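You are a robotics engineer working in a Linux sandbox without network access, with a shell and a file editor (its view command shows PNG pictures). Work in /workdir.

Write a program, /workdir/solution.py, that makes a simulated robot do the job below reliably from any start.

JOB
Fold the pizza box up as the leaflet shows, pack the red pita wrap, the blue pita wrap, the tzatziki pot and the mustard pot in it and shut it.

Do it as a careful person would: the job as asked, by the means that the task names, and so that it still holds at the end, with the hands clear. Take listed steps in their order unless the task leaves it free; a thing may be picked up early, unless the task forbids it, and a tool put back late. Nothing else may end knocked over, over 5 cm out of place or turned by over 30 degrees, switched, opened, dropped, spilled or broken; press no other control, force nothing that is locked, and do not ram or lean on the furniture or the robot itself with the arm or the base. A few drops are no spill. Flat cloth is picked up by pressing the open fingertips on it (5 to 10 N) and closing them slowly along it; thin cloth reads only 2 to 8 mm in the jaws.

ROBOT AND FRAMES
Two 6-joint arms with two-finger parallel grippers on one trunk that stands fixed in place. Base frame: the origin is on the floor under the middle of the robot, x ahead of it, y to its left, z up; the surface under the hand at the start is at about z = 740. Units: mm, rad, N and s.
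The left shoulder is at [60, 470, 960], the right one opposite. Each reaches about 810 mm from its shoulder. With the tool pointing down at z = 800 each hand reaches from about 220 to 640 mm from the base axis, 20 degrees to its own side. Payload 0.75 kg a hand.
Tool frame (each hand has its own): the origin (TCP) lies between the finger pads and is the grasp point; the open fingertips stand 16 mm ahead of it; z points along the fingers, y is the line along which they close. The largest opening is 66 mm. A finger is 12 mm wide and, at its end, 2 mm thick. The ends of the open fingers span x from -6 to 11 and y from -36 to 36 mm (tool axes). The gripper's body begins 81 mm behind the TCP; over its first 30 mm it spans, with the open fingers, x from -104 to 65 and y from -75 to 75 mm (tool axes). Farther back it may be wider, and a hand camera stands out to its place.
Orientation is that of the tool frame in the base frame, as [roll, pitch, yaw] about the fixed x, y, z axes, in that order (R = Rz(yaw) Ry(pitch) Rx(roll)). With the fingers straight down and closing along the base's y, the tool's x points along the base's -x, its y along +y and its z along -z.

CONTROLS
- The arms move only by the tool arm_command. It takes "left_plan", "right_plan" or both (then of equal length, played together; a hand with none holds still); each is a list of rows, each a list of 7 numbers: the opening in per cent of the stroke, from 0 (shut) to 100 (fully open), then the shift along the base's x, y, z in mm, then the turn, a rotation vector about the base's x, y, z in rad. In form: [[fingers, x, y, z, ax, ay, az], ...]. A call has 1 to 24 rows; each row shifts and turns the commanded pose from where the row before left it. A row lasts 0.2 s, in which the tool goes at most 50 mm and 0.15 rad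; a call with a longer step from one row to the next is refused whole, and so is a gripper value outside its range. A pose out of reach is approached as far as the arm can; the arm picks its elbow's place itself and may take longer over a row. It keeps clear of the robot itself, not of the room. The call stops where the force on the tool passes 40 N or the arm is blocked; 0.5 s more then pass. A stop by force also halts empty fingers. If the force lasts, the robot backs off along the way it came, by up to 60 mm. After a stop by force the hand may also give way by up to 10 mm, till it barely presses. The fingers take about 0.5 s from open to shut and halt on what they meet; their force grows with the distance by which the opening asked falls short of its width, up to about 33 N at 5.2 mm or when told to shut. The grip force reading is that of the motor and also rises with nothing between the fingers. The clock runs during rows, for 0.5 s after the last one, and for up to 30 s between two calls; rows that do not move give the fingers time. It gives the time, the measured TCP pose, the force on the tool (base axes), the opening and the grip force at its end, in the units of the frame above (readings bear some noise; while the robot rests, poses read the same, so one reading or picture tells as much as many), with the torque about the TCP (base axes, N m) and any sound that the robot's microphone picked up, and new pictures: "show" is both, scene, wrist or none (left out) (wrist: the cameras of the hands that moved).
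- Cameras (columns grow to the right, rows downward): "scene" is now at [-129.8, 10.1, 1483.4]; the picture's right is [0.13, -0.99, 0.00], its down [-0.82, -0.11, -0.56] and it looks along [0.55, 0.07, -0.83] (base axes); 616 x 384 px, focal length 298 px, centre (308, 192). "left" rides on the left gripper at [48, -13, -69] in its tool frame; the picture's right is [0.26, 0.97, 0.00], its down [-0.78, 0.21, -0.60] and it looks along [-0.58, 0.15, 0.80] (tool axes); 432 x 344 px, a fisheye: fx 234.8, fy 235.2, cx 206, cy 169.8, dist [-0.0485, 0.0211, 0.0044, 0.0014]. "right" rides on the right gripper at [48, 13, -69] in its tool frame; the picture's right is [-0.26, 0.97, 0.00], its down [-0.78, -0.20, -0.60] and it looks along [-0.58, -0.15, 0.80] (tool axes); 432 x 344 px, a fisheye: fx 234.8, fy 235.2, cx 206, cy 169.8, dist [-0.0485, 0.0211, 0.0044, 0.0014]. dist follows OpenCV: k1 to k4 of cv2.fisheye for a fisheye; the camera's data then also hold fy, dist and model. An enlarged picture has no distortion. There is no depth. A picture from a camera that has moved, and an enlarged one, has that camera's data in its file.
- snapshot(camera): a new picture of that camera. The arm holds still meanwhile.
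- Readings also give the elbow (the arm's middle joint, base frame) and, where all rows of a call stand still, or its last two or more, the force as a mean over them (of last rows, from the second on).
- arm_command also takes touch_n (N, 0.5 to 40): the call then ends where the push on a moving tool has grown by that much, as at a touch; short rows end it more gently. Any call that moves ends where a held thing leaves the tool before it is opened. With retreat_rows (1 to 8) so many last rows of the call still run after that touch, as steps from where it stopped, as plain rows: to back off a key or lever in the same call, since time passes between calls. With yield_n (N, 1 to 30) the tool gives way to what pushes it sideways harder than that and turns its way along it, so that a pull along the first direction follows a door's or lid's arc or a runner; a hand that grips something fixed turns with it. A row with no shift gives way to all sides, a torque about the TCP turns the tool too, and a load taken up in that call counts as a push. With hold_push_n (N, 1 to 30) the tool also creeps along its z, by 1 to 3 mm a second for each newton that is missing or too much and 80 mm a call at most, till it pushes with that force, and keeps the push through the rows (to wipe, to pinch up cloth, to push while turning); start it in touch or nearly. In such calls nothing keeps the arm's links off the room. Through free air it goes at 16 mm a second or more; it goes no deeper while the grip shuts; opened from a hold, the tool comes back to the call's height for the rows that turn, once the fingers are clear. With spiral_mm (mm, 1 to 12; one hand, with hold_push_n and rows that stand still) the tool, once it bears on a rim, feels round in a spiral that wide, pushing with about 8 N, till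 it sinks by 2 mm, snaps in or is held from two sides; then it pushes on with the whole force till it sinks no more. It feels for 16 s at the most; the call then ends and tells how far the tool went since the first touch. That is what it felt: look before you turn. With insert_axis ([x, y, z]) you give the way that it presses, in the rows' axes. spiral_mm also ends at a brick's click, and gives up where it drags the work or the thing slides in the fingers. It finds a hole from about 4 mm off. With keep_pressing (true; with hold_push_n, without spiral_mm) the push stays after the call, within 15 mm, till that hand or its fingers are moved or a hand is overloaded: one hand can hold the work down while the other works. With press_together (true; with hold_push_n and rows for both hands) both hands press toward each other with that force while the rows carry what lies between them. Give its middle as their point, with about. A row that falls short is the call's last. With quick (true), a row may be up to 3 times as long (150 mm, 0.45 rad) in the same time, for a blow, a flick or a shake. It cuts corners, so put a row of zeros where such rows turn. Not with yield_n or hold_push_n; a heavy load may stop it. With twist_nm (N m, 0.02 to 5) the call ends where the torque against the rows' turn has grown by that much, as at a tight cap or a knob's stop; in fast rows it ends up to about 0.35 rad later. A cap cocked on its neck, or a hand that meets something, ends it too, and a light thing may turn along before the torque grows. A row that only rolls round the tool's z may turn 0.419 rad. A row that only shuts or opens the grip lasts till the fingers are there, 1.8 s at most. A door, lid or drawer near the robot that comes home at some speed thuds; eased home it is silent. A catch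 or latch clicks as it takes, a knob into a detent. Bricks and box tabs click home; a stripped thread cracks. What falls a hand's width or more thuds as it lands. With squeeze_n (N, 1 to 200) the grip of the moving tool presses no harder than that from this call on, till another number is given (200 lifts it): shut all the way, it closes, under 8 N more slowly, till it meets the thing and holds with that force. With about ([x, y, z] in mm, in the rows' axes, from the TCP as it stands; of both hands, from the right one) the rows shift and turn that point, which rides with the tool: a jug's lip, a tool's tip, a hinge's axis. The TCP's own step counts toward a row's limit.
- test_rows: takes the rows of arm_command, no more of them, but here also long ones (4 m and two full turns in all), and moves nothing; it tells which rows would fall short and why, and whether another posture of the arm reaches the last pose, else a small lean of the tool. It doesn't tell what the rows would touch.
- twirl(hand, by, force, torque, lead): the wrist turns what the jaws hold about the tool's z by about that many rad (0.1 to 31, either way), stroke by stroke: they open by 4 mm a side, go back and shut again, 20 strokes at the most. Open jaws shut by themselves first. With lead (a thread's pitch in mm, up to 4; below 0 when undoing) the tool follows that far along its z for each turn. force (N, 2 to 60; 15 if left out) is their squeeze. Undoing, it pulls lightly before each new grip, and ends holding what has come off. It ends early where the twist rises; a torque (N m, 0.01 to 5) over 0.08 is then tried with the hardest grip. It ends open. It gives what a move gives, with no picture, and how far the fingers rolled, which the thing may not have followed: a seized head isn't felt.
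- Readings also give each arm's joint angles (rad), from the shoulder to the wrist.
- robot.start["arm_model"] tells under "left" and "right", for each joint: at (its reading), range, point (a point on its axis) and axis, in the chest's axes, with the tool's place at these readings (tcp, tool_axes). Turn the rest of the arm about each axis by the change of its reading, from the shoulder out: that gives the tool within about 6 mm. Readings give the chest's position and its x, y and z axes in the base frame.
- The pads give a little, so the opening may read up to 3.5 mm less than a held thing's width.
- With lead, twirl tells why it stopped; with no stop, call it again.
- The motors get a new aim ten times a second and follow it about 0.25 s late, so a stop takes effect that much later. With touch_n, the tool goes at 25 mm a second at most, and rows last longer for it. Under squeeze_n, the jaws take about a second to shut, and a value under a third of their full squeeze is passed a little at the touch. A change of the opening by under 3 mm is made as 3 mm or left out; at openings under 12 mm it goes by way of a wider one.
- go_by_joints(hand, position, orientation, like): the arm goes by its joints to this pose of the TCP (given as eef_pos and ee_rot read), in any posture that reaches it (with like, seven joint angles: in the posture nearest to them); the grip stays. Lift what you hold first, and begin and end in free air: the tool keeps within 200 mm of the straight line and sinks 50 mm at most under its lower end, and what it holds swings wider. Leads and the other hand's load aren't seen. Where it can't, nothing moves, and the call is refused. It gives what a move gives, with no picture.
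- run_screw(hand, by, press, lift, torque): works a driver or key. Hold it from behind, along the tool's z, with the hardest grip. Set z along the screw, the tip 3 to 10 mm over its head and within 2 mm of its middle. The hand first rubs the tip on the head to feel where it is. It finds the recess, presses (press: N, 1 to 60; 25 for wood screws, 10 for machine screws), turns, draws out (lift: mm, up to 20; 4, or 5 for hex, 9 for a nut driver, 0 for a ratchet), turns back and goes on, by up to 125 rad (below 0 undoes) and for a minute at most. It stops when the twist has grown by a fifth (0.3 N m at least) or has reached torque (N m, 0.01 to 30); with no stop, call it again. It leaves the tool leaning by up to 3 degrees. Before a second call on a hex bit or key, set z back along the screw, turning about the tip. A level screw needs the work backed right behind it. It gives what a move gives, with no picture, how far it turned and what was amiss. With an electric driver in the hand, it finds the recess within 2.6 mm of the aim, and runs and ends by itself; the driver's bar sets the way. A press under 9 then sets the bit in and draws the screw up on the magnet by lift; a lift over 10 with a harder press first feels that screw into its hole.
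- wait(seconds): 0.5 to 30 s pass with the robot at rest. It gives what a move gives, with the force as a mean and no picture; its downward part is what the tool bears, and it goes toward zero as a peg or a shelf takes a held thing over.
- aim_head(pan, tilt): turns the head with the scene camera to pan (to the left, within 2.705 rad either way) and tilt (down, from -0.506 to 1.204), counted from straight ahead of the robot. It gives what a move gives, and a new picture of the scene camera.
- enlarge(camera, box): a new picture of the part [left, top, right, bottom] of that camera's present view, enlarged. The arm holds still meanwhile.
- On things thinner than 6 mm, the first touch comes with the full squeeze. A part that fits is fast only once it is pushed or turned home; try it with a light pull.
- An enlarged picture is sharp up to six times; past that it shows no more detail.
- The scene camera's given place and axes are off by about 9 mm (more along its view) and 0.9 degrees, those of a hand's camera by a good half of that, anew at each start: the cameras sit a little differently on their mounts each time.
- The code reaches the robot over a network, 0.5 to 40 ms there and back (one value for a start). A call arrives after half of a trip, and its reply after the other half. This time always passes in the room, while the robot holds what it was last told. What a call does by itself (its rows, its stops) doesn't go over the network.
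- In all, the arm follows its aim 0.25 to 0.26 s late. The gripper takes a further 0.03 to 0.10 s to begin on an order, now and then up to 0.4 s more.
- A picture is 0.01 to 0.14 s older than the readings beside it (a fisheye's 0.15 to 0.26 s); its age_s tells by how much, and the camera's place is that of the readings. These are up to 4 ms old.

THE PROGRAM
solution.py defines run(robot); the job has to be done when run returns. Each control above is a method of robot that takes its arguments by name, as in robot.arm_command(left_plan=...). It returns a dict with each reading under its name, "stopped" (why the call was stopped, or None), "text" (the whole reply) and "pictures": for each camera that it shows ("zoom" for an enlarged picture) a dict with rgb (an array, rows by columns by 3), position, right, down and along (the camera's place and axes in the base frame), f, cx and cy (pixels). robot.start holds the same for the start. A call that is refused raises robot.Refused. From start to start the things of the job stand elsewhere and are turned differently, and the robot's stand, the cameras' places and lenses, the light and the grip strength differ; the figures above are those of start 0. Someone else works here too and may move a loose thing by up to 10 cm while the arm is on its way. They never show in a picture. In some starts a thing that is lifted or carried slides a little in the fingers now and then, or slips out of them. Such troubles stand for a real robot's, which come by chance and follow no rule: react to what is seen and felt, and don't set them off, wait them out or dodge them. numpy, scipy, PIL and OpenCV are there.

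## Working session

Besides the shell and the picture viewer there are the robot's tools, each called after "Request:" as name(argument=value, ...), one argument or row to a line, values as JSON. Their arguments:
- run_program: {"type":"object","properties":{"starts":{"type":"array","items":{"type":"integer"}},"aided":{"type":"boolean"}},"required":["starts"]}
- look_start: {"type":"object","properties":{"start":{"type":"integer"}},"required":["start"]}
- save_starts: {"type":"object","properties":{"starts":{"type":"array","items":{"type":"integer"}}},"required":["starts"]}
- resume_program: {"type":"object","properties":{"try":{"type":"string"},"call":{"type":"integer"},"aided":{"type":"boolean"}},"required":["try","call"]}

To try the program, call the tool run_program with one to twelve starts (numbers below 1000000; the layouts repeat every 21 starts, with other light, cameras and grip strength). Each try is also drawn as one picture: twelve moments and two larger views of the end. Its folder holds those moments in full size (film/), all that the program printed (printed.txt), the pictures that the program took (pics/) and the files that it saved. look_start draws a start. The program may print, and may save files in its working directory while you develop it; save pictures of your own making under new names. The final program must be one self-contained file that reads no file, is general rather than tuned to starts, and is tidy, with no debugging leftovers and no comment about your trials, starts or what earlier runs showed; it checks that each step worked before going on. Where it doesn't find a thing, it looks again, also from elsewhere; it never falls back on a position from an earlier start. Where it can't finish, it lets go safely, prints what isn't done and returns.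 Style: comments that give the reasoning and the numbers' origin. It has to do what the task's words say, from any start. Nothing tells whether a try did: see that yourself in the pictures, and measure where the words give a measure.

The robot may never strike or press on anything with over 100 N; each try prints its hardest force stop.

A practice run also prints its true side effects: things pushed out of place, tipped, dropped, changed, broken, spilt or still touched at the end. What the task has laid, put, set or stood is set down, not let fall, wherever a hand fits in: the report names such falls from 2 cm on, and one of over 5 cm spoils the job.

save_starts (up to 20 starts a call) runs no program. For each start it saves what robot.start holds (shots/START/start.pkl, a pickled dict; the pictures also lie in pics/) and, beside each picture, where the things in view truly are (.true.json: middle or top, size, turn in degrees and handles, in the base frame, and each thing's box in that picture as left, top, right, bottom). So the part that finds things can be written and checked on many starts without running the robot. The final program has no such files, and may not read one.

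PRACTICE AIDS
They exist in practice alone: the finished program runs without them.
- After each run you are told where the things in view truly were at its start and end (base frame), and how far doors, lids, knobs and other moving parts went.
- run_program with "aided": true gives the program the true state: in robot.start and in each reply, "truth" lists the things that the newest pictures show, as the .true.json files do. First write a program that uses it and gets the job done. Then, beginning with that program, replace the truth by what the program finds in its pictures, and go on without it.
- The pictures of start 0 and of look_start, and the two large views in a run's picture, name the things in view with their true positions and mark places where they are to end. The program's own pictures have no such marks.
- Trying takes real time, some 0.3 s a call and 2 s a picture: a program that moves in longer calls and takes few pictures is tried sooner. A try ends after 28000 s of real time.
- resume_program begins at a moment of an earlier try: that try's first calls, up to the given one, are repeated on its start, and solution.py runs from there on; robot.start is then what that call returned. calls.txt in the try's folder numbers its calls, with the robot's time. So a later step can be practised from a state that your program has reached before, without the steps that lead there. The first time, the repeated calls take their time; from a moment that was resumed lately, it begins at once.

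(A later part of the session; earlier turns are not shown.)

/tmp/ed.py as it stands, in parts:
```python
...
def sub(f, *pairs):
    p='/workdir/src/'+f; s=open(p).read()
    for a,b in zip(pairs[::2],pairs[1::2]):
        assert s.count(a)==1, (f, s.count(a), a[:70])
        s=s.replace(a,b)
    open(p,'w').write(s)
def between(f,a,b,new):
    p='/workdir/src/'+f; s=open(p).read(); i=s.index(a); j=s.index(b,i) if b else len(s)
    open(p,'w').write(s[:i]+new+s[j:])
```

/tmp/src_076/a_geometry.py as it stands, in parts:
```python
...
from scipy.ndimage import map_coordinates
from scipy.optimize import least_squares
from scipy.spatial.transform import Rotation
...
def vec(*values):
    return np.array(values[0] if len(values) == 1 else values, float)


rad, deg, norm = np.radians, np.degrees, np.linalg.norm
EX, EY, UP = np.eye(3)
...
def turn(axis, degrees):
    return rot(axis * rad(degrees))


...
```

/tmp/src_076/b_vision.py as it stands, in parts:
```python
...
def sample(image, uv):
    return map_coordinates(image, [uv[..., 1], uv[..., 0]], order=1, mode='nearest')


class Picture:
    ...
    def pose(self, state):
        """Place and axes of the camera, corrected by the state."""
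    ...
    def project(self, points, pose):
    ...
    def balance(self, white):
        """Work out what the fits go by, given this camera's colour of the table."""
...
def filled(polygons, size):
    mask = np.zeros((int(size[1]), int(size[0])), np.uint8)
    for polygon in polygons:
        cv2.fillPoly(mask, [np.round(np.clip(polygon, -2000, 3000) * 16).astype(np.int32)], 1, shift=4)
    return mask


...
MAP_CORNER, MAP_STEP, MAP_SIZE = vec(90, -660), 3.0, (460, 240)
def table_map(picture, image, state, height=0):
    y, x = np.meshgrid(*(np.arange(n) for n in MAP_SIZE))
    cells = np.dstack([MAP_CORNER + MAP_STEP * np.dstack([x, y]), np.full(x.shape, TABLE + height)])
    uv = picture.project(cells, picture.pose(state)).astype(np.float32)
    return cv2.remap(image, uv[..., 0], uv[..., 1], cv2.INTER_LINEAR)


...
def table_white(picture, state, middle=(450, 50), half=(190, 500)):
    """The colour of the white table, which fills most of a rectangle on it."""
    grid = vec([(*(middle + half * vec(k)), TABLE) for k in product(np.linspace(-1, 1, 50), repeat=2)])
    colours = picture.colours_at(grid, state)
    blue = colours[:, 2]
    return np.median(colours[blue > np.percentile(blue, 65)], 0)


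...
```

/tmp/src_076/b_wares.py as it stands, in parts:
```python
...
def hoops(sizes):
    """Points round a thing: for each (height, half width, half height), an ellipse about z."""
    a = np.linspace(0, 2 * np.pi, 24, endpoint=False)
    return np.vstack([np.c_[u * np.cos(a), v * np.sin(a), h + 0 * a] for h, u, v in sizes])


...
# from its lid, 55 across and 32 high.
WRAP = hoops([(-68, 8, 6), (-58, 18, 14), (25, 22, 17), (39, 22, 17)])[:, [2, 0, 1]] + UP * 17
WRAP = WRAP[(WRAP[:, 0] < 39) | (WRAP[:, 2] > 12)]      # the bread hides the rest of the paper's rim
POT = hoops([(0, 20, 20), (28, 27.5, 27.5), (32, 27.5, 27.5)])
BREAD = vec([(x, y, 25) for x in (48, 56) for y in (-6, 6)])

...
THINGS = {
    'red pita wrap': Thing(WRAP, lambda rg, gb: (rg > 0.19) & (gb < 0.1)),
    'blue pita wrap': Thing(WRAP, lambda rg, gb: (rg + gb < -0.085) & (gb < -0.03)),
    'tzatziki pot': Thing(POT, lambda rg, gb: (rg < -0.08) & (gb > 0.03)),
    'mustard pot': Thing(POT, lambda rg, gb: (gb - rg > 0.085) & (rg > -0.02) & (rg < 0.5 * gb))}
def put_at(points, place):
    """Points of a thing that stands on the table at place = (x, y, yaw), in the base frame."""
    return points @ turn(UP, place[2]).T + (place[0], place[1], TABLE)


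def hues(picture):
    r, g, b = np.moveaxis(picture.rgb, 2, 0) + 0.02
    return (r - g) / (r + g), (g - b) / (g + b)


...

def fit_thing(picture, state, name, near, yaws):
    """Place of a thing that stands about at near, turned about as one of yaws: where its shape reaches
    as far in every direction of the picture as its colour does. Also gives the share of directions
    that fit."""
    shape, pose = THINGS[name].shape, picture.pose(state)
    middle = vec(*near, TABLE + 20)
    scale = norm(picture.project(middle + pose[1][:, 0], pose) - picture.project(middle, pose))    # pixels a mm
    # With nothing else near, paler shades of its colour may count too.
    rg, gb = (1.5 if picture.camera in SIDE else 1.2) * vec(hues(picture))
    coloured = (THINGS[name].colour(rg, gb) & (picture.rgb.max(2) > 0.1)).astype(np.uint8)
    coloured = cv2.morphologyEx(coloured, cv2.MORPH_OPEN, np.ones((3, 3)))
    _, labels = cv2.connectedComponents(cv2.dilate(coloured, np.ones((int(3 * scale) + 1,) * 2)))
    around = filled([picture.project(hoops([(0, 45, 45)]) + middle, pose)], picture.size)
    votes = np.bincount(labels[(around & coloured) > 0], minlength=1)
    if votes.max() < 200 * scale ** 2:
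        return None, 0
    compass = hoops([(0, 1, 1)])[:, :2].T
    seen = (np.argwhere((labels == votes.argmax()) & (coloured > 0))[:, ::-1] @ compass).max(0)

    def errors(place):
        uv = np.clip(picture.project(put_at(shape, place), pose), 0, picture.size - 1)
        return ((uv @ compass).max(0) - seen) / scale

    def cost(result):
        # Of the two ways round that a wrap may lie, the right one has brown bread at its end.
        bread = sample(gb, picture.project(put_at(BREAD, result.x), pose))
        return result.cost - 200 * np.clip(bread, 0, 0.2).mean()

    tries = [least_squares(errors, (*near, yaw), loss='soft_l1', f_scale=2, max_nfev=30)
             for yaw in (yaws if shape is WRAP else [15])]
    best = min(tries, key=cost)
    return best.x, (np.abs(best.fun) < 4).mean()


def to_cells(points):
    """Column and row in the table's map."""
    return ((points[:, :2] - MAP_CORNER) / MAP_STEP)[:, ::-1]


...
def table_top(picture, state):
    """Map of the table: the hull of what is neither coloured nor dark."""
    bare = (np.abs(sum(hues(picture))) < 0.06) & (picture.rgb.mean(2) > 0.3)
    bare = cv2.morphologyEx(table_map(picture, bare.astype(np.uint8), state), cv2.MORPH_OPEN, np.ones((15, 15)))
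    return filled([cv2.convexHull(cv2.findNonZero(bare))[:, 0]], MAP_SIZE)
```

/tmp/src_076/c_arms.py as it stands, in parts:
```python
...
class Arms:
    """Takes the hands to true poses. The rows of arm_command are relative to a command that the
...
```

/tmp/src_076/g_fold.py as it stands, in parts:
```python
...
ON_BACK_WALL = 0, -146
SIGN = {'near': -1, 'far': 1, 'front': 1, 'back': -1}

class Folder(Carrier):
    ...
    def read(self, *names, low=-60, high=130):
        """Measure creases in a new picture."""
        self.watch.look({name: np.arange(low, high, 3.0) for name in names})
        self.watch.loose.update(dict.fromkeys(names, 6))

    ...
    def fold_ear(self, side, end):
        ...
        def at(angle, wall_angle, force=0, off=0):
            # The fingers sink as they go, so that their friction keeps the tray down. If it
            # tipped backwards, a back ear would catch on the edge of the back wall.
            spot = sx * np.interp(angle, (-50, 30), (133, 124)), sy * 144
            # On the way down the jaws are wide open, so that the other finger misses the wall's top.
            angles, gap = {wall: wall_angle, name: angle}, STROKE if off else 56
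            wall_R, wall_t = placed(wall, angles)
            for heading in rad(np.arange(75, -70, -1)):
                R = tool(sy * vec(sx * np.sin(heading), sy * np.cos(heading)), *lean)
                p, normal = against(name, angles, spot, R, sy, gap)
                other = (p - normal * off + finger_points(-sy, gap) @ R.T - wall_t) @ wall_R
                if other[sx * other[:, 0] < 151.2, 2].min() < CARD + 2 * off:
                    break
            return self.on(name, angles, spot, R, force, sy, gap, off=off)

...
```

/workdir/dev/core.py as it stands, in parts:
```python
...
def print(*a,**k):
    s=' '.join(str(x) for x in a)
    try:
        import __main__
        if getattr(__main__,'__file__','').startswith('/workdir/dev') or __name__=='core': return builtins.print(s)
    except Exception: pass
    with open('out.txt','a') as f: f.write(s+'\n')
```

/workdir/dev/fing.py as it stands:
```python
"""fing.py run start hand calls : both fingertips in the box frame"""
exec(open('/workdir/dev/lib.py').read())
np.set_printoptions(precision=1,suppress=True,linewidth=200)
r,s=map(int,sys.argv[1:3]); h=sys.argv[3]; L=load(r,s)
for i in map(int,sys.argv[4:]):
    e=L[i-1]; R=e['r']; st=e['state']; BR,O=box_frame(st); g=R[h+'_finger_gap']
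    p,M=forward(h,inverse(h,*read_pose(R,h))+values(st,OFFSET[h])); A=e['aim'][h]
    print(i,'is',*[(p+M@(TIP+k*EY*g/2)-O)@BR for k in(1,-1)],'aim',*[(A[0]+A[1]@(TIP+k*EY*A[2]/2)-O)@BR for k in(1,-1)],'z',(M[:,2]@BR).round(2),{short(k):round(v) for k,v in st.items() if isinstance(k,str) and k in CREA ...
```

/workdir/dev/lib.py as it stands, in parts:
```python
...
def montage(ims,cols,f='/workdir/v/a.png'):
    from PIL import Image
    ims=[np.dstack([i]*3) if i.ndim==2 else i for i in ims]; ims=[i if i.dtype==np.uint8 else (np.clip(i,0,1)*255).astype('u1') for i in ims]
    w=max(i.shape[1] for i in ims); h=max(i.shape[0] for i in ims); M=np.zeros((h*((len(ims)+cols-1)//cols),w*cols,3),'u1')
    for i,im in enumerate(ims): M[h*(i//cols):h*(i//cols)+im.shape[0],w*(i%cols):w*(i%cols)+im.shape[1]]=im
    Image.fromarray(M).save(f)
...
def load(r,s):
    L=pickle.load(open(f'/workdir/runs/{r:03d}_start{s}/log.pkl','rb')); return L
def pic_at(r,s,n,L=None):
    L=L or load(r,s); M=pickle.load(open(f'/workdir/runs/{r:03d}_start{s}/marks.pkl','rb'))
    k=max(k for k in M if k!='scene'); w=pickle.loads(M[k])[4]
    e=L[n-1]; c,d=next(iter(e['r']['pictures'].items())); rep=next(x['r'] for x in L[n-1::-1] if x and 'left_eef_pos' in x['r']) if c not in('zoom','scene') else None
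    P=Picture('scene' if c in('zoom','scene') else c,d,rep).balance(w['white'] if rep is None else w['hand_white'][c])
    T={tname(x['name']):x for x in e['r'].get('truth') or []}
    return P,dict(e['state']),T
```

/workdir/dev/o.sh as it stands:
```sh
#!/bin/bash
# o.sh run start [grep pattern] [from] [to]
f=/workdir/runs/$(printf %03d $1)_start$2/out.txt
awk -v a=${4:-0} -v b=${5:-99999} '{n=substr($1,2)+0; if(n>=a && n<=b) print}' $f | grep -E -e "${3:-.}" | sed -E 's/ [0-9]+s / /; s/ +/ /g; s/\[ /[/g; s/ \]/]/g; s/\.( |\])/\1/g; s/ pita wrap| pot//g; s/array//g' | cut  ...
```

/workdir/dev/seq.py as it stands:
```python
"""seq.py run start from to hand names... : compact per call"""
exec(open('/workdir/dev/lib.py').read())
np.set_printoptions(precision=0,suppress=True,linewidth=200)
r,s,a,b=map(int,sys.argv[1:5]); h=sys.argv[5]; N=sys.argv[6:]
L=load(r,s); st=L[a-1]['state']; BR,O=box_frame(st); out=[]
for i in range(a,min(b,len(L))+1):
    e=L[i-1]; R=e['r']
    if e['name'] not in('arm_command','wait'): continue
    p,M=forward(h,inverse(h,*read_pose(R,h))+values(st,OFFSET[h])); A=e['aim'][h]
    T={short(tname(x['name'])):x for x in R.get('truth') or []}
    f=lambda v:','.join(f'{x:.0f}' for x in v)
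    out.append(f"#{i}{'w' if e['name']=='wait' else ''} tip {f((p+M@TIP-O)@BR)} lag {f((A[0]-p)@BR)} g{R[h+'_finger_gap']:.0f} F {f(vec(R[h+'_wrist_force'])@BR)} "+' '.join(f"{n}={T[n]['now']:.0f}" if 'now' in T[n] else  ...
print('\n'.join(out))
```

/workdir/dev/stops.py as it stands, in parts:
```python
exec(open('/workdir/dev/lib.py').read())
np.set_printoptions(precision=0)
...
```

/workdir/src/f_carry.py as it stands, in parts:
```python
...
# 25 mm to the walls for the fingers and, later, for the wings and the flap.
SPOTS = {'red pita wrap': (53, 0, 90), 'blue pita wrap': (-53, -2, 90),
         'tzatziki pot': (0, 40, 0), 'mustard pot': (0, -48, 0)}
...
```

```bash
cd /workdir; python3 - <<'E'
exec(open('/workdir/dev/lib.py').read())
ims=[]
for s,n in ((50,703),(50,707),(50,754)):
    P,st,T=pic_at(76,s,n); L=load(76,s)
    t=next(e for e in L[n::-1] if any(x['name']=='blue pita wrap' for x in e['r'].get('truth') or [])); t=[x for x in t['r']['truth'] if x['name']=='blue pita wrap'][0]
    P.balance(table_white(P,st,t['centre'][:2],(100,100)))
    im=P.data['rgb'].copy(); rg,gb=1.5*vec(hues(P)); col=THINGS['blue pita wrap'].colour(rg,gb)&(P.rgb.max(2)>.1)
    im2=im.copy(); im2[col]=(0,255,0)
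    for u in P.project(put_at(WRAP,(*t['centre'][:2],t['yaw']+90)),P.pose(st)): cv2.circle(im2,tuple(int(v) for v in u),1,(255,0,0),-1)
    ims+=[im,im2]
montage(ims[::2]+ims[1::2],3)
L=load(76,56); print([ (i+1,e['name']) for i,e in enumerate(L)][143:151])
P,st,T=pic_at(76,56,148); P2,st,T=pic_at(76,56,95); P3,st,T=pic_at(76,58,max(i+1 for i,e in enumerate(load(76,58)) if e['name']=='enlarge')-4)
montage([P2.data['rgb'],P.data['rgb'],P3.data['rgb']],2,'/workdir/v/b.png')
E
```

```text
[(144, 'arm_command'), (145, 'arm_command'), (146, 'arm_command'), (147, 'enlarge'), (148, 'enlarge'), (149, 'enlarge'), (150, 'enlarge'), (151, 'arm_command')]
```

View /workdir/v/a.png

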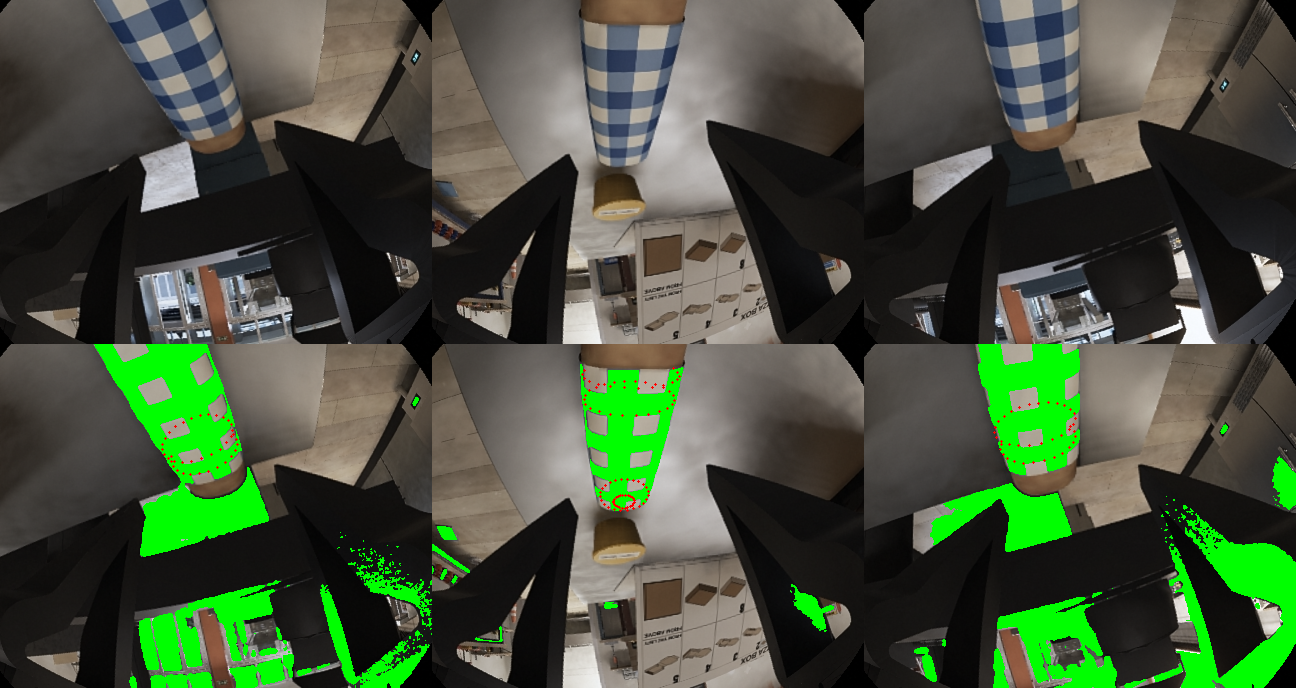

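View /workdir/v/b.png

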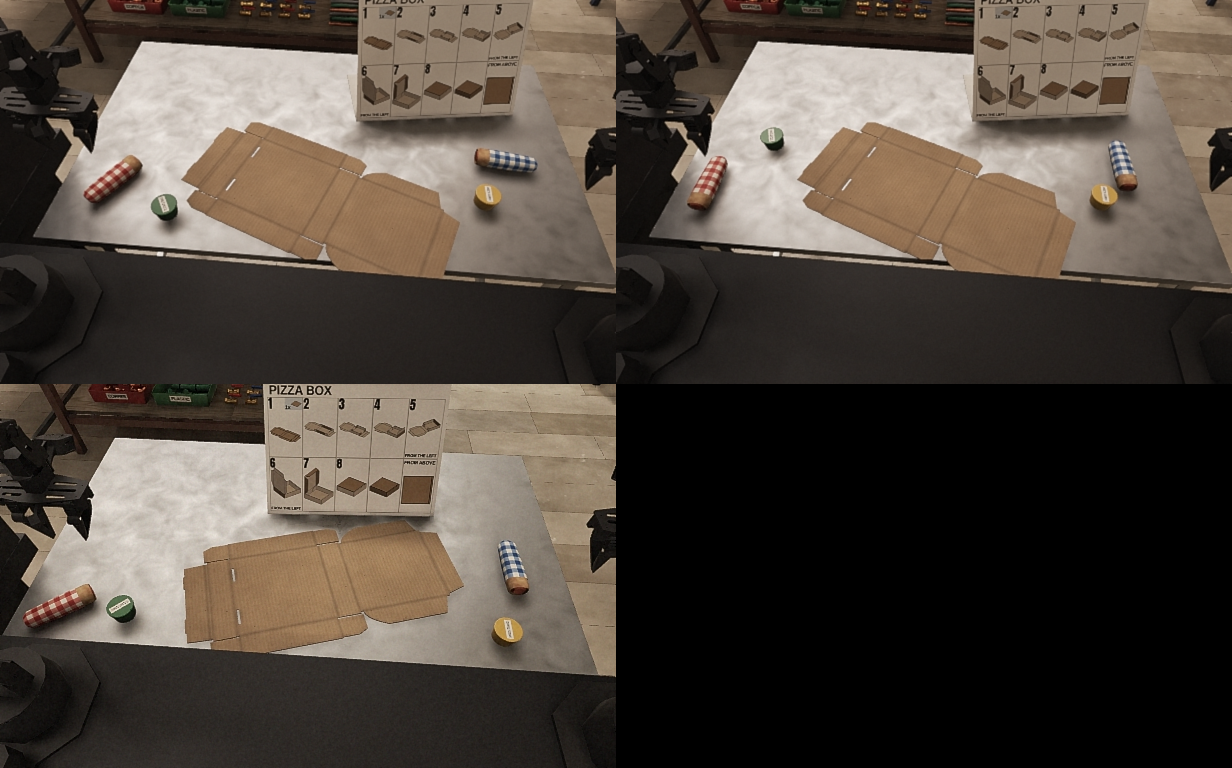

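```bash
cd /workdir; cat > dev/ov.py <<'E'
exec(open('/workdir/dev/lib.py').read())
import re
def overviews():
    for f in sorted(glob.glob('/workdir/runs/07[46]_start*/out.txt')):
        r,s=map(int,re.findall(r'(\d+)_start(\d+)',f)[0]); L=load(r,s); t=open(f).read()
        n=int(re.search(r'#(\d+) \d+s  find red',t)[1])-1
        yield r,s,n,L
E
python3 - <<'E'
exec(open('/workdir/dev/ov.py').read())
ims=[]
for r,s,n,L in overviews():
    P,st,T=pic_at(r,s,n,L); m=table_top(P,st); im=table_map(P,P.data['rgb'],st).copy()
    c,_=cv2.findContours(m,0,1); cv2.drawContours(im,c,-1,(255,0,0),2); cv2.putText(im,str(s),(5,30),0,1,(0,255,0),2)
    ims.append(cv2.resize(im[::-1,::-1],None,fx=.66,fy=.66,interpolation=cv2.INTER_AREA))
montage(ims,4)
P,st,T=pic_at(76,56,148); rg,gb=hues(P); u,v=P.project(vec(530,430,772),P.pose(st)).astype(int)
print((rg[v-8:v+12:2,u-12:u+13:3]*100).round().astype(int)); print((gb[v-8:v+12:4,u-12:u+13:3]*100).round().astype(int))
E
```

```text
[[  0   0   0  -1  -1  -2  -1   0   0]
 [  0   0  -2   0  -1  -5  -5  -1   0]
 [ -1  -2  -4   0   0  -5  -6  -4   0]
 [ -1  -5  -5   0   1  -4  -6  -5   0]
 [ -2  -5  -5   0   1  -4  -6  -5   0]
 [ -3  -6  -5   0   1  -3  -6  -6   0]
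 [ -2  -5  -5  -1   0  -4  -6 -11   0]
 [  0  -4  -6  -2  -2  -6 -12 -13   0]
 [  0  -1  -7  -8  -9 -18 -18 -11   1]
 [  0   0  -2 -16 -17 -16 -15  -8   1]]
[[ 0  0  0  1  2  3  1  0  0]
 [ 0  4  7  2  2  8  9  5  0]
 [ 3  8  8  2  2  7  9  8  1]
 [ 3  8  8  3  2  6  8 18  0]
 [ 0  2 12 10 13 24 21 20  1]]
```

View /workdir/v/a.png

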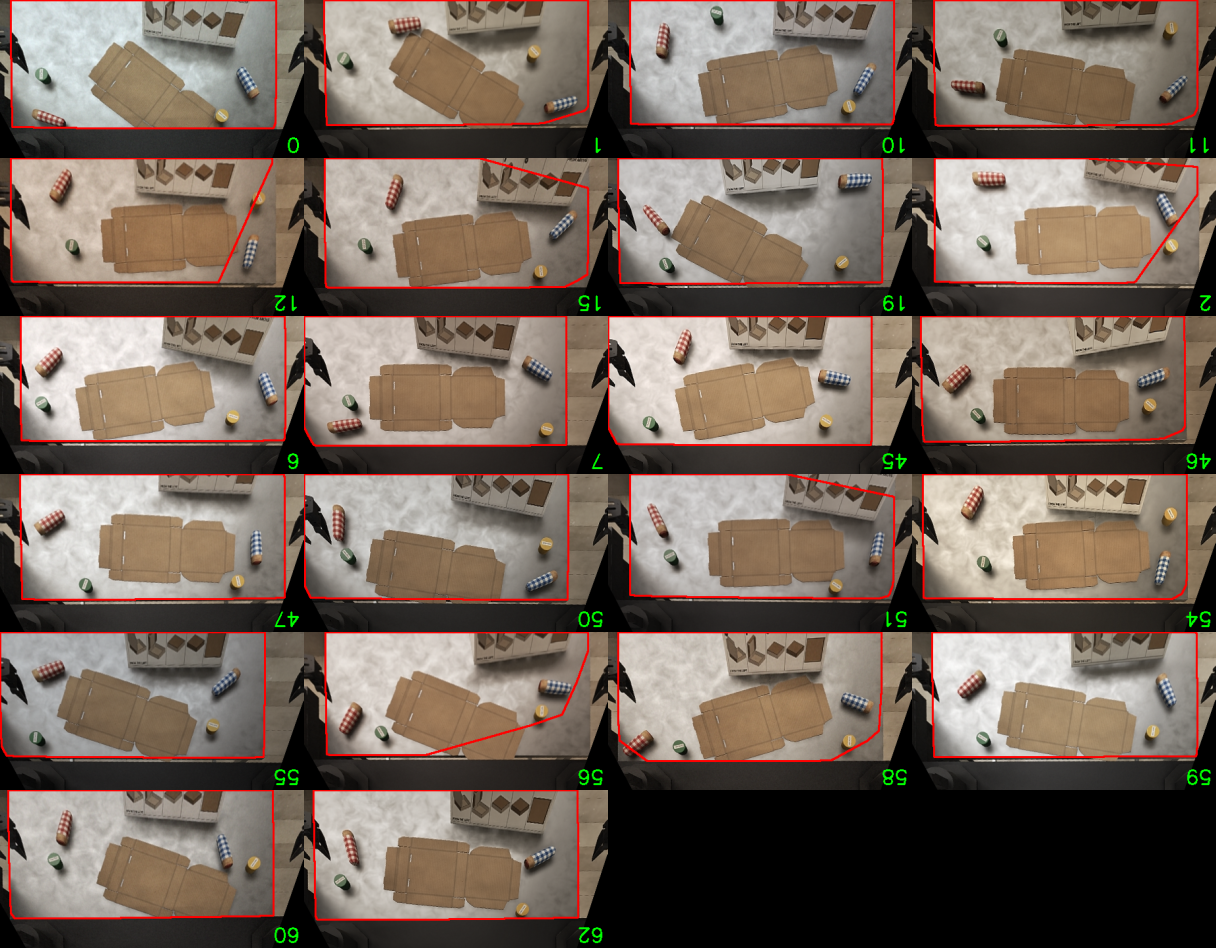

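```bash
cd /workdir; cp src/b_wares.py /tmp/b_wares_old.py; python3 - <<'E'
exec(open('/workdir/dev/ed.py').read())
between('b_wares.py','def fit_thing(','def to_cells','''def fit_thing(picture, state, name, near, yaws):
    """Place of a thing that stands about at near, turned about as one of yaws: where its shape
    covers most of its colour and least else. Also gives the share of it that has that colour."""
    wrap, pose = THINGS[name].shape is WRAP, picture.pose(state)
    # So close to it, paler shades of its colour may count too.
    rg, gb = 1.4 * vec(hues(picture))
    coloured = cv2.blur(np.float32(THINGS[name].colour(rg, gb) & (picture.rgb.max(2) > 0.1)), (3, 3))

    def covered(points, place):
        hull = cv2.convexHull(np.float32(picture.project(put_at(points, place), pose)))
        return coloured[filled([hull[:, 0]], picture.size) > 0]

    def cost(place):
        # A pot's side may lie in deep shade, so its lid counts once more.
        return sum((0.35 - covered(part, place)).sum() for part in ([WRAP] if wrap else [POT, POT_LID]))

    def improved(place):
        for reach in (15, 4):
            simplex = place + reach * np.eye(4, 3)
            place = minimize(cost, place, method='Nelder-Mead', options={'initial_simplex': simplex, 'xatol': 0.3, 'fatol': 9}).x
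        return place

    def merit(place):
        # Of the two ways round that a wrap may lie, the right one has brown bread at its end.
        bread = np.clip(sample(gb, picture.project(put_at(BREAD, place), pose)), 0, 0.2).mean()
        return -cost(place) * (1 + bread)

    best = max((improved(vec(*near, yaw)) for yaw in (yaws if wrap else [0])), key=merit)
    inside = covered(THINGS[name].shape, best)
    return best, inside.sum() / max(len(inside), 1)


''')
sub('b_wares.py',"WRAP = hoops([(-68, 8, 6), (-58, 18, 14), (25, 22, 17), (39, 22, 17)])","WRAP = hoops([(-68, 8, 6), (-58, 18, 14), (-15, 20, 16), (25, 22, 17), (39, 22, 17)])",
"POT = hoops([(0, 20, 20), (28, 27.5, 27.5), (32, 27.5, 27.5)])\n","POT_LID = hoops([(28, 27.5, 27.5), (32, 27.5, 27.5)])\nPOT = np.vstack([hoops([(0, 20, 20)]), POT_LID])\n",
"(rg < -0.08) & (gb > 0.03)","(rg < -0.035) & (gb > 0.045)",
'''    """Map of the table: the hull of what is neither coloured nor dark."""''','''    """Map of the table, which stands square to the robot: the bounds of what is neither coloured nor dark."""''',
"    return filled([cv2.convexHull(cv2.findNonZero(bare))[:, 0]], MAP_SIZE)","    return cv2.rectangle(bare, cv2.boundingRect(bare), 1, cv2.FILLED)")
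sub('a_geometry.py','import least_squares','import minimize')
E
cat > dev/evw.py <<'E'
exec(open('/workdir/dev/lib.py').read())
from scipy.optimize import least_squares
import re
from multiprocessing import Pool
O=dict(globals()); exec(open('/tmp/b_wares_old.py').read(),O)
np.set_printoptions(precision=1)
def job(f):
    r,s=map(int,re.findall(r'(\d+)_start(\d+)',f)[0]); L=load(r,s); out=[]; rng=np.random.default_rng(s)
    e0=vec([float(x) for x in re.search(r'q=[\d.]+ \[([^\]]*)\]',open(f).read())[1].split()])[:2]
    for m in re.finditer(r'#(\d+) \d+s  (find|wrist) (\w+ pita wrap|\w+ pot)',open(f).read()):
        n,kind,name=int(m[1]),m[2],m[3]; P,st,T=pic_at(r,s,n,L)
        t=next(x for e in L[n-1::-1] for x in e['r'].get('truth') or [] if x['name']==name)
        if t['centre'][2]>757.5: continue
        true=vec(*(t['centre'][:2]+e0),t['yaw']+90); near=true+rng.normal(0,1,3)*(6,6,4)*(1 if kind=='wrist' else 1.6)
        if kind=='wrist': P.balance(table_white(P,st,near[:2],(100,100)))
        res=[]
        for F in (O['fit_thing'],fit_thing):
            t0=time.time(); p,q=F(P,st,name,near[:2],near[2:] if kind=='wrist' else range(15,360,45))
            d=vec(99,99,99) if p is None else p-true; d[2]=(d[2]+180)%360-180 if 'wrap' in name else 0
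            res.append((d,q,time.time()-t0))
        out.append((r,s,n,kind,name.split()[0],res))
    return out
R=sum(Pool(4).map(job,sorted(glob.glob('/workdir/runs/07[46]_start*/out.txt'))),[])
for kind in('find','wrist'):
  for name in('red','blue','tzatziki','mustard'):
    X=[x[5] for x in R if x[3:5]==(kind,name)]
    print(kind,name,len(X),*[f"| d {np.percentile([norm(x[k][0][:2]) for x in X],[50,90,100])} yaw {np.percentile([abs(x[k][0][2]) for x in X],[50,90,100])} q {np.percentile([x[k][1] for x in X],[0,50]).round(2).tolist()}" for k in(0,1)],f't {np.mean([x[1][2] for x in X]):.2f}')
for x in R:
    if norm(x[5][1][0][:2])>9 or abs(x[5][1][0][2])>8: print(*x[:5],x[5][0][0],x[5][1][0],round(float(x[5][1][1]),2))
E
time python3 dev/evw.py | head -50
```

```text
find red 109 | d [ 5.   7.4 14.5] yaw [1.1 4.4 8. ] q [0.58, 0.96] | d [ 7.9 11.3 23.6] yaw [0.5 2.  5.3] q [0.58, 0.64] t 0.40
find blue 120 | d [ 3.3  8.4 11.9] yaw [1.5 3.2 3.6] q [0.79, 0.92] | d [ 5.1 12.9 14.6] yaw [0.5 1.2 6.9] q [0.62, 0.69] t 0.42
find tzatziki 99 | d [2.5 5.1 6.6] yaw [0. 0. 0.] q [0.79, 1.0] | d [2.3 4.7 7.4] yaw [0. 0. 0.] q [0.73, 0.8] t 0.11
find mustard 98 | d [2.5 5.9 6.9] yaw [0. 0. 0.] q [0.79, 1.0] | d [2.2 5.6 7.1] yaw [0. 0. 0.] q [0.68, 0.8] t 0.11
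wrist red 26 | d [2.9 5.9 9.6] yaw [ 0.6  1.6 10.3] q [0.62, 0.96] | d [3.8 6.4 7.5] yaw [0.8 1.5 2. ] q [0.52, 0.69] t 0.06
wrist blue 43 | d [ 5.1 16.5 25.2] yaw [ 0.6 11.4 19.7] q [0.25, 0.96] | d [4.7 7.6 9. ] yaw [0.7 1.4 3.1] q [0.6, 0.73] t 0.06
wrist tzatziki 29 | d [ 2.3  4.9 17.7] yaw [0. 0. 0.] q [1.0, 1.0] | d [ 2.3  5.2 18.3] yaw [0. 0. 0.] q [0.76, 0.77] t 0.09
wrist mustard 26 | d [3.6 5.1 7.1] yaw [0. 0. 0.] q [0.88, 1.0] | d [3.7 5.2 6.1] yaw [0. 0. 0.] q [0.62, 0.75] t 0.08
74 1 100 find blue [ 6.1 -6.1  1. ] [ 7.5 -9.4  1.2] 0.64
74 1 244 find blue [ 5.9 -6.   1.1] [ 7.6 -9.1  0.7] 0.64
74 1 367 find red [3.7 3.4 1.6] [8.  4.4 0.8] 0.62
74 1 368 find blue [ 5.8 -5.9  1.1] [ 7.4 -8.9  1.1] 0.64
74 1 449 find red [3.7 3.2 1.7] [8.  4.3 0.8] 0.62
74 1 450 find blue [ 6.1 -6.2  1. ] [ 7.4 -8.8  1.1] 0.64
74 1 634 find blue [ 6.  -6.3  1.1] [ 7.9 -9.9  0.8] 0.64
74 1 654 find blue [ 6.5 -5.8  0.9] [ 7.3 -6.8  0.7] 0.63
74 1 674 find blue [ 5.8 -5.8  1.4] [ 7.2 -7.8  1.2] 0.64
74 1 694 find blue [ 5.6 -6.2  0.8] [ 7.3 -8.9  0.1] 0.64
74 10 96 find red [6.4 2.6 0.8] [10.3  4.   0.2] 0.64
74 10 161 find red [6.7 2.8 0.6] [10.2  4.1  0. ] 0.64
74 10 204 find red [6.6 2.6 0.8] [10.2  4.1 -0.1] 0.64
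74 10 353 find red [6.3 2.4 0.9] [10.2  4.  -0.1] 0.64
74 10 435 find red [6.4 2.9 0.5] [9.5 4.4 0.2] 0.64
74 10 656 find red [6.6 2.7 0.7] [10.2  4.  -0.2] 0.64
74 10 664 find red [ 6.2  3.8 -0.3] [10.6  5.3 -0. ] 0.63
74 11 100 find blue [ 4.3 -6.5  1.7] [  9.1 -11.4   0.7] 0.63
74 11 180 find blue [ 4.3 -6.5  1.9] [ 7.4 -9.7 -0.1] 0.63
74 11 261 find blue [ 4.3 -6.5  1.7] [  7.7 -10.3   0.5] 0.62
74 11 410 find blue [ 3.9 -6.3  1.9] [  8.  -10.3   0.4] 0.62
74 11 491 find red [ 4.7  4.  -0.7] [ 8.1  5.1 -0.3] 0.64
74 11 492 find blue [ 4.3 -6.5  1.8] [  8.2 -10.9   0.4] 0.63
74 11 664 find red [ 4.2  4.1 -1.1] [8.2 5.2 0.3] 0.64
74 11 686 find blue [ 4.3 -6.5  1.9] [  8.4 -10.8   0.3] 0.63
74 12 95 find red [ 4.8 -3.3  6.1] [10.4  2.1 -1. ] 0.59
74 12 222 find red [ 5.7 -2.4  5.1] [10.9  1.6 -0.1] 0.58
74 19 96 find red [ 8.4  9.8 -1. ] [11.1 11.5  0.3] 0.62
74 2 102 wrist tzatziki [-6.2 16.6  0. ] [-6.9 16.9  0. ] 0.81
76 45 96 find red [ 6.1 -4.   3.1] [ 9.3 -0.2 -0.7] 0.61
76 45 191 find red [6.6 0.7 0.8] [10.9  2.   0. ] 0.59
76 45 257 find red [6.9 0.8 0.8] [10.8  2.3 -0.1] 0.59
76 45 339 find red [7.2 1.  0.9] [11.7  2.1  0.3] 0.6
76 46 188 find blue [10.3  1.7 -2.5] [14.2  1.6  0.5] 0.67
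76 46 267 find blue [10.3  1.7 -2.5] [14.2  1.7  0.3] 0.67
76 46 455 find blue [10.3  1.7 -2.5] [14.3  1.6  0.5] 0.67
76 46 645 find blue [11.8  1.  -2.5] [14.3  1.3  0.5] 0.66
76 47 96 find blue [ 6.1  0.7 -2.1] [10.2  0.4  0.5] 0.68
76 47 176 find blue [ 5.9  0.8 -2.2] [10.4  0.7  0.3] 0.68
76 47 328 find blue [ 6.1  0.7 -2.1] [10.4  0.2  0.1] 0.68
76 47 437 find blue [ 6.1  0.7 -2.1] [10.3  0.4  0. ] 0.68
76 47 655 find blue [ 5.9  0.9 -2.3] [10.2  0.3  0.7] 0.68
real	0m54.961s
user	1m35.423s
sys	0m3.160s
```

```bash
cd /workdir; python3 - <<'E'
s=open('dev/evw.py').read()
s=s.replace("res.append((d,q,","d[:2]=turn(UP,-true[2])[:2,:2]@d[:2] if 'wrap' in name else d[:2]\n            res.append((d,q,")
s=s.replace("for m in re.finditer","for j,m in enumerate(re.finditer").replace("open(f).read()):\n        n,","open(f).read())):\n        if 'wrap' not in m[3] or (m[2]=='find' and j>3): continue\n        n,")
s=s[:s.index("for kind in(")]+'''for kind in('find','wrist'):
    X=[x[5] for x in R if x[3]==kind]
    print(kind,len(X),*[f"| {np.percentile([x[k][0][0] for x in X],[0,10,50,90,100])} {np.percentile([x[k][0][1] for x in X],[0,10,50,90,100])} yaw {np.percentile([abs(x[k][0][2]) for x in X],[50,100])}" for k in(0,1)])
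'''
s=s.replace("np.set_printoptions(precision=1)","np.set_printoptions(precision=1)\nif len(sys.argv)>1: exec(sys.argv[1]); THINGS={n:t._replace(shape=WRAP) if 'wrap' in n else t for n,t in THINGS.items()}")
open('dev/evw2.py','w').write(s)
E
python3 dev/evw2.py; for c in "-68 -58 39 12" "-72 -64 39 12" "-72 -64 36 12"; do set -- $c; echo $c; python3 dev/evw2.py "WRAP = hoops([($1, 8, 6), ($2, 18, 14), (-15, 20, 16), (25, 22, 17), ($3, 22, 17)])[:, [2, 0, 1]] + UP * 17; WRAP = WRAP[(WRAP[:, 0] < $3) | (WRAP[:, 2] > $4)]" | cut -d'|' -f1,3; done
```

```text
find 44 | [-14.5  -7.4  -1.3   3.5   6.2] [-5.3 -3.6 -0.6  2.3  3.2] yaw [1.2 7.5] | [-19.6 -10.8  -2.5   2.8   4.4] [-7.5 -5.4 -1.2  1.9  3.2] yaw [0.7 6.3]
wrist 69 | [-8.5 -3.9 -0.3  8.3 19.3] [-6.  -4.9 -0.8  2.3  4.4] yaw [ 0.6 21. ] | [-9.3 -5.9 -1.3  6.8 10. ] [-5.2 -3.8 -0.9  1.4  3.9] yaw [0.8 3.4]
-68 -58 39 12
find 44 | [-19.6 -10.8  -2.5   2.8   4.4] [-7.5 -5.4 -1.2  1.9  3.2] yaw [0.7 6.3]
wrist 69 | [-9.3 -5.9 -1.3  6.8 10. ] [-5.2 -3.8 -0.9  1.4  3.9] yaw [0.8 3.4]
-72 -64 39 12
find 44 | [-20.7  -9.5   0.8   6.5   7.4] [-7.3 -5.5 -0.6  1.9  3. ] yaw [0.5 9. ]
wrist 69 | [-8.1 -2.9  1.7  6.9  9.9] [-5.2 -3.9 -0.8  1.3  4.3] yaw [0.8 2.1]
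-72 -64 36 12
find 44 | [-19.8  -7.7   1.9   7.2   8.1] [-7.5 -5.5 -1.3  2.1  3.4] yaw [0.6 6.9]
wrist 69 | [-4.9 -2.   2.6  9.8 13.2] [-5.1 -3.9 -0.7  1.2  4.3] yaw [0.8 2.7]
```

```bash
cd /workdir; bash dev/o.sh 76 45 . 262 335 | grep -v find; N=$(grep -m1 STOP runs/076_start45/out.txt | sed 's/#\([0-9]*\).*/\1/'); python3 dev/seq.py 76 45 $((N-5)) $((N+3)) left Nside NBear Bwall Pbox;  python3 dev/fing.py 76 45 left $((N-1)) $N; echo; bash dev/o.sh 74 15 . 274 312 | grep -v find | head -20; python3 dev/seq.py 74 15 284 288 left Nside NBear Bwall Pbox; python3 dev/fing.py 74 15 left 286 287; bash dev/o.sh 68 5 . 400 412;  python3 dev/seq.py 68 5 408 411 left Nside NBear Bwall Pbox
```

```text
#262 look [393.8 139.2 -1.7] q=0.99 [0.8 0.2 -0.7]
#264 landed ('right', ([3.7, 2.5, 2.8]))
#265 drag (([-0.9, 31.9, 2.8]), ([0., -0., -1])) (([30.2, -249.4, 4.2]), ([0., 0., -1]))
#266 leg (([10.3, 6.8]), ([1.5, -1.7, -0]), ([-4.3, -1.7, 10.8])) (([18.4, 7.6]), ([-4 , 1.3, 0.1]), ([-4.8, -5.5, 1.2]))
#267 look [402.8 146.9 -0.6] q=1.00 [0.8 -0.1 -0.6]
#270 look [403.6 148.2 -0.5] q=1.00 [0.6 0.2 -0.5]
#272 look [403.6 148.1 -0.5] q=1.00 [0.6 0.1 -0.5]
#274 landed ('right', ([-3.7, -2 , -5.4]))
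#276 look [403.3 147.6 -0.5] q=0.98 [1.3 -0.4 -0.5]
#279 landed ('left', ([1.9, -2 , 0.4]))
#285 stroke far side short=-2.3 F=31 Fside=160
#290 look! [395.9 147.2 1.6] q=0.99 [0.9 0.2 -0.4] Fside=94/96
#290 == fold the near front ear
#291 look [396 147.2 1.6] q=0.99 [1 0.2 -0.4]
#292 look! [396 147.2 1.6] q=0.98 [1 0.2 -0.4] NFear=-41/-41
#298 ear near front ear from -50 95 lag=[1.1 -0.9 0.6] NFear=127
#304 look! [395.6 146.8 1.6] q=0.97 [0.6 -0.2 -0.4] NFear=75/76
#304 == fold the far front ear
#305 look [395.6 146.8 1.6] q=0.97 [0.6 -0.2 -0.4]
#306 look! [395.6 146.8 1.6] q=0.97 [0.6 -0.2 -0.4] FFear=-45
#312 ear far front ear from -54 93 lag=[1.2 -2.2 1.5] FFear=131
#318 look! [395.3 146.5 1.6] q=0.96 [0.3 0.5 -0.4] FFear=75/78
#318 == fold the near back ear
#319 look [395.4 146.5 1.6] q=0.96 [0.4 0.5 -0.4]
#320 look! [395.4 146.6 1.6] q=0.95 [0.4 0.6 -0.4] NBear=-44/-41
#323 look [395.7 146.1 1.6] q=0.99 [0.7 0.1 -0.4]
#327 look [395.1 145.8 1.6] q=0.98 [0.1 0.8 -0.4]
#331 STOP stopped in row 19 (left hand): the arm was blocked (hand on something outside); the commanded pose is now the measured one
#331 SETBACK fold the near back ear stopped in row 19 (left hand): the arm was blocked (hand on something outside); the commanded pose is now the measured one
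#334 == fold the near back ear
#335 look [393.6 144.2 1.8] q=0.97 [0.6 0.2 -0.2]
#326 tip -60,330,193 lag 2,-4,1 g56 F 3,0,-0 NBear=-41 Bwall=-0 Pbox=395,145,742/-178t0 
#328 tip -115,-106,112 lag 2,0,2 g66 F -2,6,-1 Nside=83 NBear=-41 Bwall=-0 Pbox=394,145,742/-178t0 
#329 tip -115,-107,53 lag 2,2,0 g66 F -0,-1,1 Nside=83 NBear=-41 Bwall=-0 Pbox=394,145,742/-178t0 
#330 tip -113,-104,37 lag 0,-1,1 g66 F 1,-2,2 Nside=83 NBear=-41 Bwall=-0 Pbox=394,145,742/-178t0 
#331 tip -100,-120,33 lag 19,75,-6 g56 F 0,-1,5 Nside=91 NBear=-3 Bwall=5 Pbox=393,144,751/-178t5 stopped in row 19 (left hand): the arm was blocked
#332 tip -108,-117,104 lag -2,-2,-2 g56 F 0,-0,-3 Nside=91 NBear=-17 Bwall=-0 Pbox=393,144,742/-178t0 
#333 tip -108,-118,105 lag -2,-2,-3 g56 F -0,-1,-3 Nside=91 NBear=-17 Bwall=-0 Pbox=393,144,742/-178t0 
#334 tip -56,324,196 lag -3,2,-2 g56 F -0,0,-3 Nside=91 Pbox=393,144,742/-178t0 
330 is [-81.1 -95.7  41.5] [-144.2 -112.8   32.7] aim [-80.6 -96.8  42.9] [-143.7 -114.    34. ] z [ 0.1  0.  -1. ] {'Nside': 85, 'Fside': 81, 'NFear': 75, 'NBear': -38, 'FFear': 74, 'FBear': -46}
331 is [-89.1 -93.7  33.9] [-109.1 -146.2   31.3] aim [-86.7 -18.4  25.3] [-74.4 -73.   27.1] z [ 0.1 -0.  -1. ] {'Nside': 85, 'Fside': 81, 'NFear': 75, 'NBear': -38, 'FFear': 74, 'FBear': -46}

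#274 look! [402.8 140 0.7] q=0.75 [-1.2 3 -0.3] FFear=77/80
#274 == fold the near back ear
#275 look [402.7 140.1 0.7] q=0.75 [-1.3 3.1 -0.3]
#276 look! [402.7 140 0.7] q=0.75 [-1.3 3 -0.3] NBear=-40/-43
#279 look [403 140.6 0.7] q=0.84 [-1 3.6 -0.3]
#283 look [402 139.9 0.6] q=0.81 [-1 3.9 -0.4]
#286 landed ('left', ([0.4, -2.8, 2.8]))
#287 STOP stopped in row 18 (left hand): the arm was blocked (hand on something outside); the commanded pose is now the measured one
#287 SETBACK fold the near back ear stopped in row 18 (left hand): the arm was blocked (hand on something outside); the commanded pose is now the measured one
#290 == fold the near back ear
#291 look [400 138.2 1] q=0.82 [-2 3.2 0]
#292 look! [400 138.2 1] q=0.84 [-2 3.2 0] NBear=-14
#294 look [400 138.2 1] q=0.84 [-2 3.2 0]
#296 landed ('right', ([-2.5, -2.7, -2.2]))
#298 look [399.2 137.7 0.9] q=0.81 [-1.8 3.7 -0.1]
#304 ear near back ear from -23 89 lag=[1.5 -0.8 1.4] NBear=150
#311 look! [398.5 136 0.9] q=0.87 [-1.5 3 -0.1] NBear=87
#311 == fold the far back ear
#312 look [398.5 135.9 0.9] q=0.87 [-1.5 2.9 -0.1]
#284 tip -119,-107,115 lag 0,-2,-1 g56 F -2,6,-0 Nside=84 NBear=-42 Bwall=-0 Pbox=403,136,742/-179t0 
#285 tip -119,-107,51 lag 1,-2,-0 g56 F 1,-1,2 Nside=84 NBear=-42 Bwall=-0 Pbox=403,136,742/-179t0 
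#286 tip -119,-106,33 lag 0,-3,3 g56 F -1,4,2 Nside=84 NBear=-42 Bwall=-0 Pbox=403,136,742/-179t0 
#287 tip -101,-126,33 lag 21,81,-7 g56 F 0,-1,2 Nside=85 NBear=-2 Bwall=3 Pbox=402,135,748/-179t3 stopped in row 18 (left hand): the arm was blocked
#288 tip -107,-129,113 lag -4,3,-11 g56 F -0,0,-2 Nside=86 NBear=-15 Bwall=-0 Pbox=402,135,742/-179t0 
286 is [-91.8 -98.4  36.4] [-145.4 -113.2   28.9] aim [ -91.4 -101.4   39.2] [-145.  -116.1   31.7] z [ 0.1  0.  -1. ] {'Nside': 86, 'Fside': 81, 'NFear': 75, 'NBear': -39, 'FFear': 77, 'FBear': -46}
287 is [-91.  -99.5  34.1] [-110.7 -152.    31.6] aim [-86.7 -18.4  25.3] [-74.4 -73.   27.1] z [ 0.2 -0.  -1. ] {'Nside': 86, 'Fside': 81, 'NFear': 75, 'NBear': -39, 'FFear': 77, 'FBear': -46}
#402 look [407.6 142.7 -1.1] q=0.83 [-1.4 1.7 -0.1]
#406 look [407.4 143.2 -1.1] q=0.80 [-1.6 2.2 -0.1]
#410 STOP stopped in row 17 (left hand): the arm was blocked (hand on something outside); the commanded pose is now the measured one
#410 SETBACK fold the near back ear stopped in row 17 (left hand): the arm was blocked (hand on something outside); the commanded pose is now the measured one
#408 tip -116,-105,51 lag -1,-1,2 g56 F 0,-1,2 Nside=84 NBear=-43 Bwall=-0 Pbox=408,141,742/179t0 
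#409 tip -116,-104,39 lag -1,-1,-1 g56 F -1,0,2 Nside=84 NBear=-43 Bwall=-0 Pbox=408,141,742/179t0 
#410 tip -102,-121,31 lag 22,77,-4 g56 F -0,-1,6 Nside=86 NBear=-2 Bwall=4 Pbox=407,140,748/179t4 stopped in row 17 (left hand): the arm was blocked
#411 tip -110,-124,110 lag -2,3,-10 g56 F -0,0,-3 Nside=87 NBear=-16 Bwall=-0 Pbox=407,140,742/179t0 
```

```bash
cd /workdir; python3 - <<'E'
exec(open('/workdir/dev/ed.py').read())
sub('b_wares.py',"(-68, 8, 6), (-58, 18, 14)","(-70, 8, 6), (-61, 18, 14)")
sub('g_fold.py',"np.interp(angle, (-50, 30), (133, 124))","np.interp(angle, *EAR)","other[sx * other[:, 0] < 151.2, 2].min() <","other[sx * other[:, 0] < 151.2, 2].min(initial=99) <","SIGN = {","EAR = (-50, 30), (133, 124)  #D\nSIGN = {")
E
cat > /tmp/split.py <<'E'
_go=Arms.go
def go(s,h,*aims,**k):
    if len(aims)>12 and h=='left' and aims[0].push.any():
        for a in aims[:9]: _go(s,h,a,**k)
        aims=aims[9:]
    _go(s,h,*aims,**k)
Arms.go=go
E
bash dev/mk.sh "RESUME=('076_start45',318); UNTIL='fold the far back ear'" "$(cat /tmp/split.py)"; bash dev/o.sh 76 55 . 0 | sed -n '/raise the front/,$p' | grep -v find | head -30
```

```text
#405 == raise the front wall
#406 look [404.4 143.4 -0.5] q=0.99 [-0.6 -2.6 -0.5]
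#408 look [404.5 143.4 -0.5] q=0.98 [-0.5 -2.6 -0.5]
#432 pry wall top wrist=[0.4 -1.4 0.1] q=1.0 zo=1.2 zi=3.6 out=7.7 5.2/0.0 3.1/0.0 -3.4/0.1 | seat d=7 g=51.9 -0.0/-0.0 [22: g=50.1 d=6 50.1] Wtop=0 | seat d=7 g=51.0 [38: g=49.2 d=8 48.9] Wtop=1
#435 look! [406.4 136.4 -0.3] q=0.98 [-0.6 -1.6 -0.3] Wtop=7/1 Iwall=0/13
#437 look [406.6 136.3 -0.3] q=0.97 [-0.4 -1.7 -0.3] Iwall=0/13
#459 pry wall top wrist=[0.8 -1.4 -0] q=0.9 zo=1.1 zi=3.7 out=8.0 6.4/0.1 -1.7/0.3 -1.7/0.3 | seat d=7 g=54.9 -0.0/-0.1 [22: g=46.8 d=2 46.8] Wtop=1 | seat d=5 g=48.6 [38: g=45.9 d=5 45.9] Wtop=1
#462 look! [408.6 129.2 -0.5] q=0.93 [-0.4 -1.8 -0.5] Wtop=9/1 Iwall=0/25
#463 look [408.6 129.2 -0.5] q=0.94 [-0.4 -1.8 -0.5] Iwall=0/25
#465 look [408.7 129.1 -0.5] q=0.93 [-0.3 -1.9 -0.5] Iwall=0/25 Nside=90/81
#472 look [408.6 129.1 -0.6] q=0.92 [-0.4 -1.9 -0.6] Nside=91/81
#475 drag (([-0.8, 30.6, 3.3]), ([0., -0., -1])) (([29.1, -251 , 1.9]), ([0., 0., -1]))
#476 leg (([-3.9, 16.9]), ([1.2, -0.7, -0.1]), ([2.9, -6.8, 12.4])) (([-1.2, 17.1]), ([2.9, 0.3, -0.3]), ([-2.4, -5.4, 7.5]))
#477 look [403.6 146.2 -0.3] q=0.93 [-1.4 -1.8 -0.3] Wtop=10/1 Nside=91/81
#480 look [403.3 146.9 -0.2] q=0.92 [-0.7 -2.1 -0.2] Wtop=10/1 Iwall=0/25 Nside=91/81
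#483 look [403.3 146.9 -0.2] q=0.92 [-0.7 -2.1 -0.2] Wtop=10/1 Nside=91/81
#487 look [403.6 146.6 -0.3] q=0.91 [-0.4 -2.4 -0.3] Wtop=11/1 Nside=92/81
#506 front grip 1.8 Iwall=37
#509 front raised 2.1 [2 -3.7 -0.9] Fwall=82
#514 look! [403.9 143.3 -0.4] q=0.97 [-1.1 -1.7 -0.4] Fwall=45/46
#514 == roll the front wall over
#520 creased [1.7 -0.6 1.8] [-0.3 0.6 12.6] NFear=93 Iwall=58 Wtop=45 Fwall=90 Nside=84 FFear=91 NBear=88 Fside=86 FBear=88
#523 rolled [-0.3 -0.6 -1.6] NFear=89 Iwall=72 Wtop=80 Fwall=88 Nside=88 FFear=89 NBear=88 Fside=88 FBear=88
#529 rubbed 8.7 [-1.4 102.3 5.6] NFear=90 Iwall=110 Wtop=70 Fwall=90 Nside=89 FFear=90 NBear=88 Fside=89 FBear=88
#536 look [405.2 144.4 -0.4] q=0.80 [1.2 -1.6 -0.4] Fwall=90/51 Wtop=90/42 Iwall=90/64
#536 == latch the tabs
#538 look [404.9 144.3 -0.4] q=0.80 [0.9 -1.7 -0.4] Fwall=90/51 Wtop=90/42 Iwall=90/64
#542 press [0 101.2 52.8] NFear=88 Iwall=76 Wtop=47 Fwall=50 Nside=90 FFear=88 NBear=88 Fside=90 FBear=88
#544 SETBACK latch the tabs the tabs have not both clicked
#545 == latch the tabs
```

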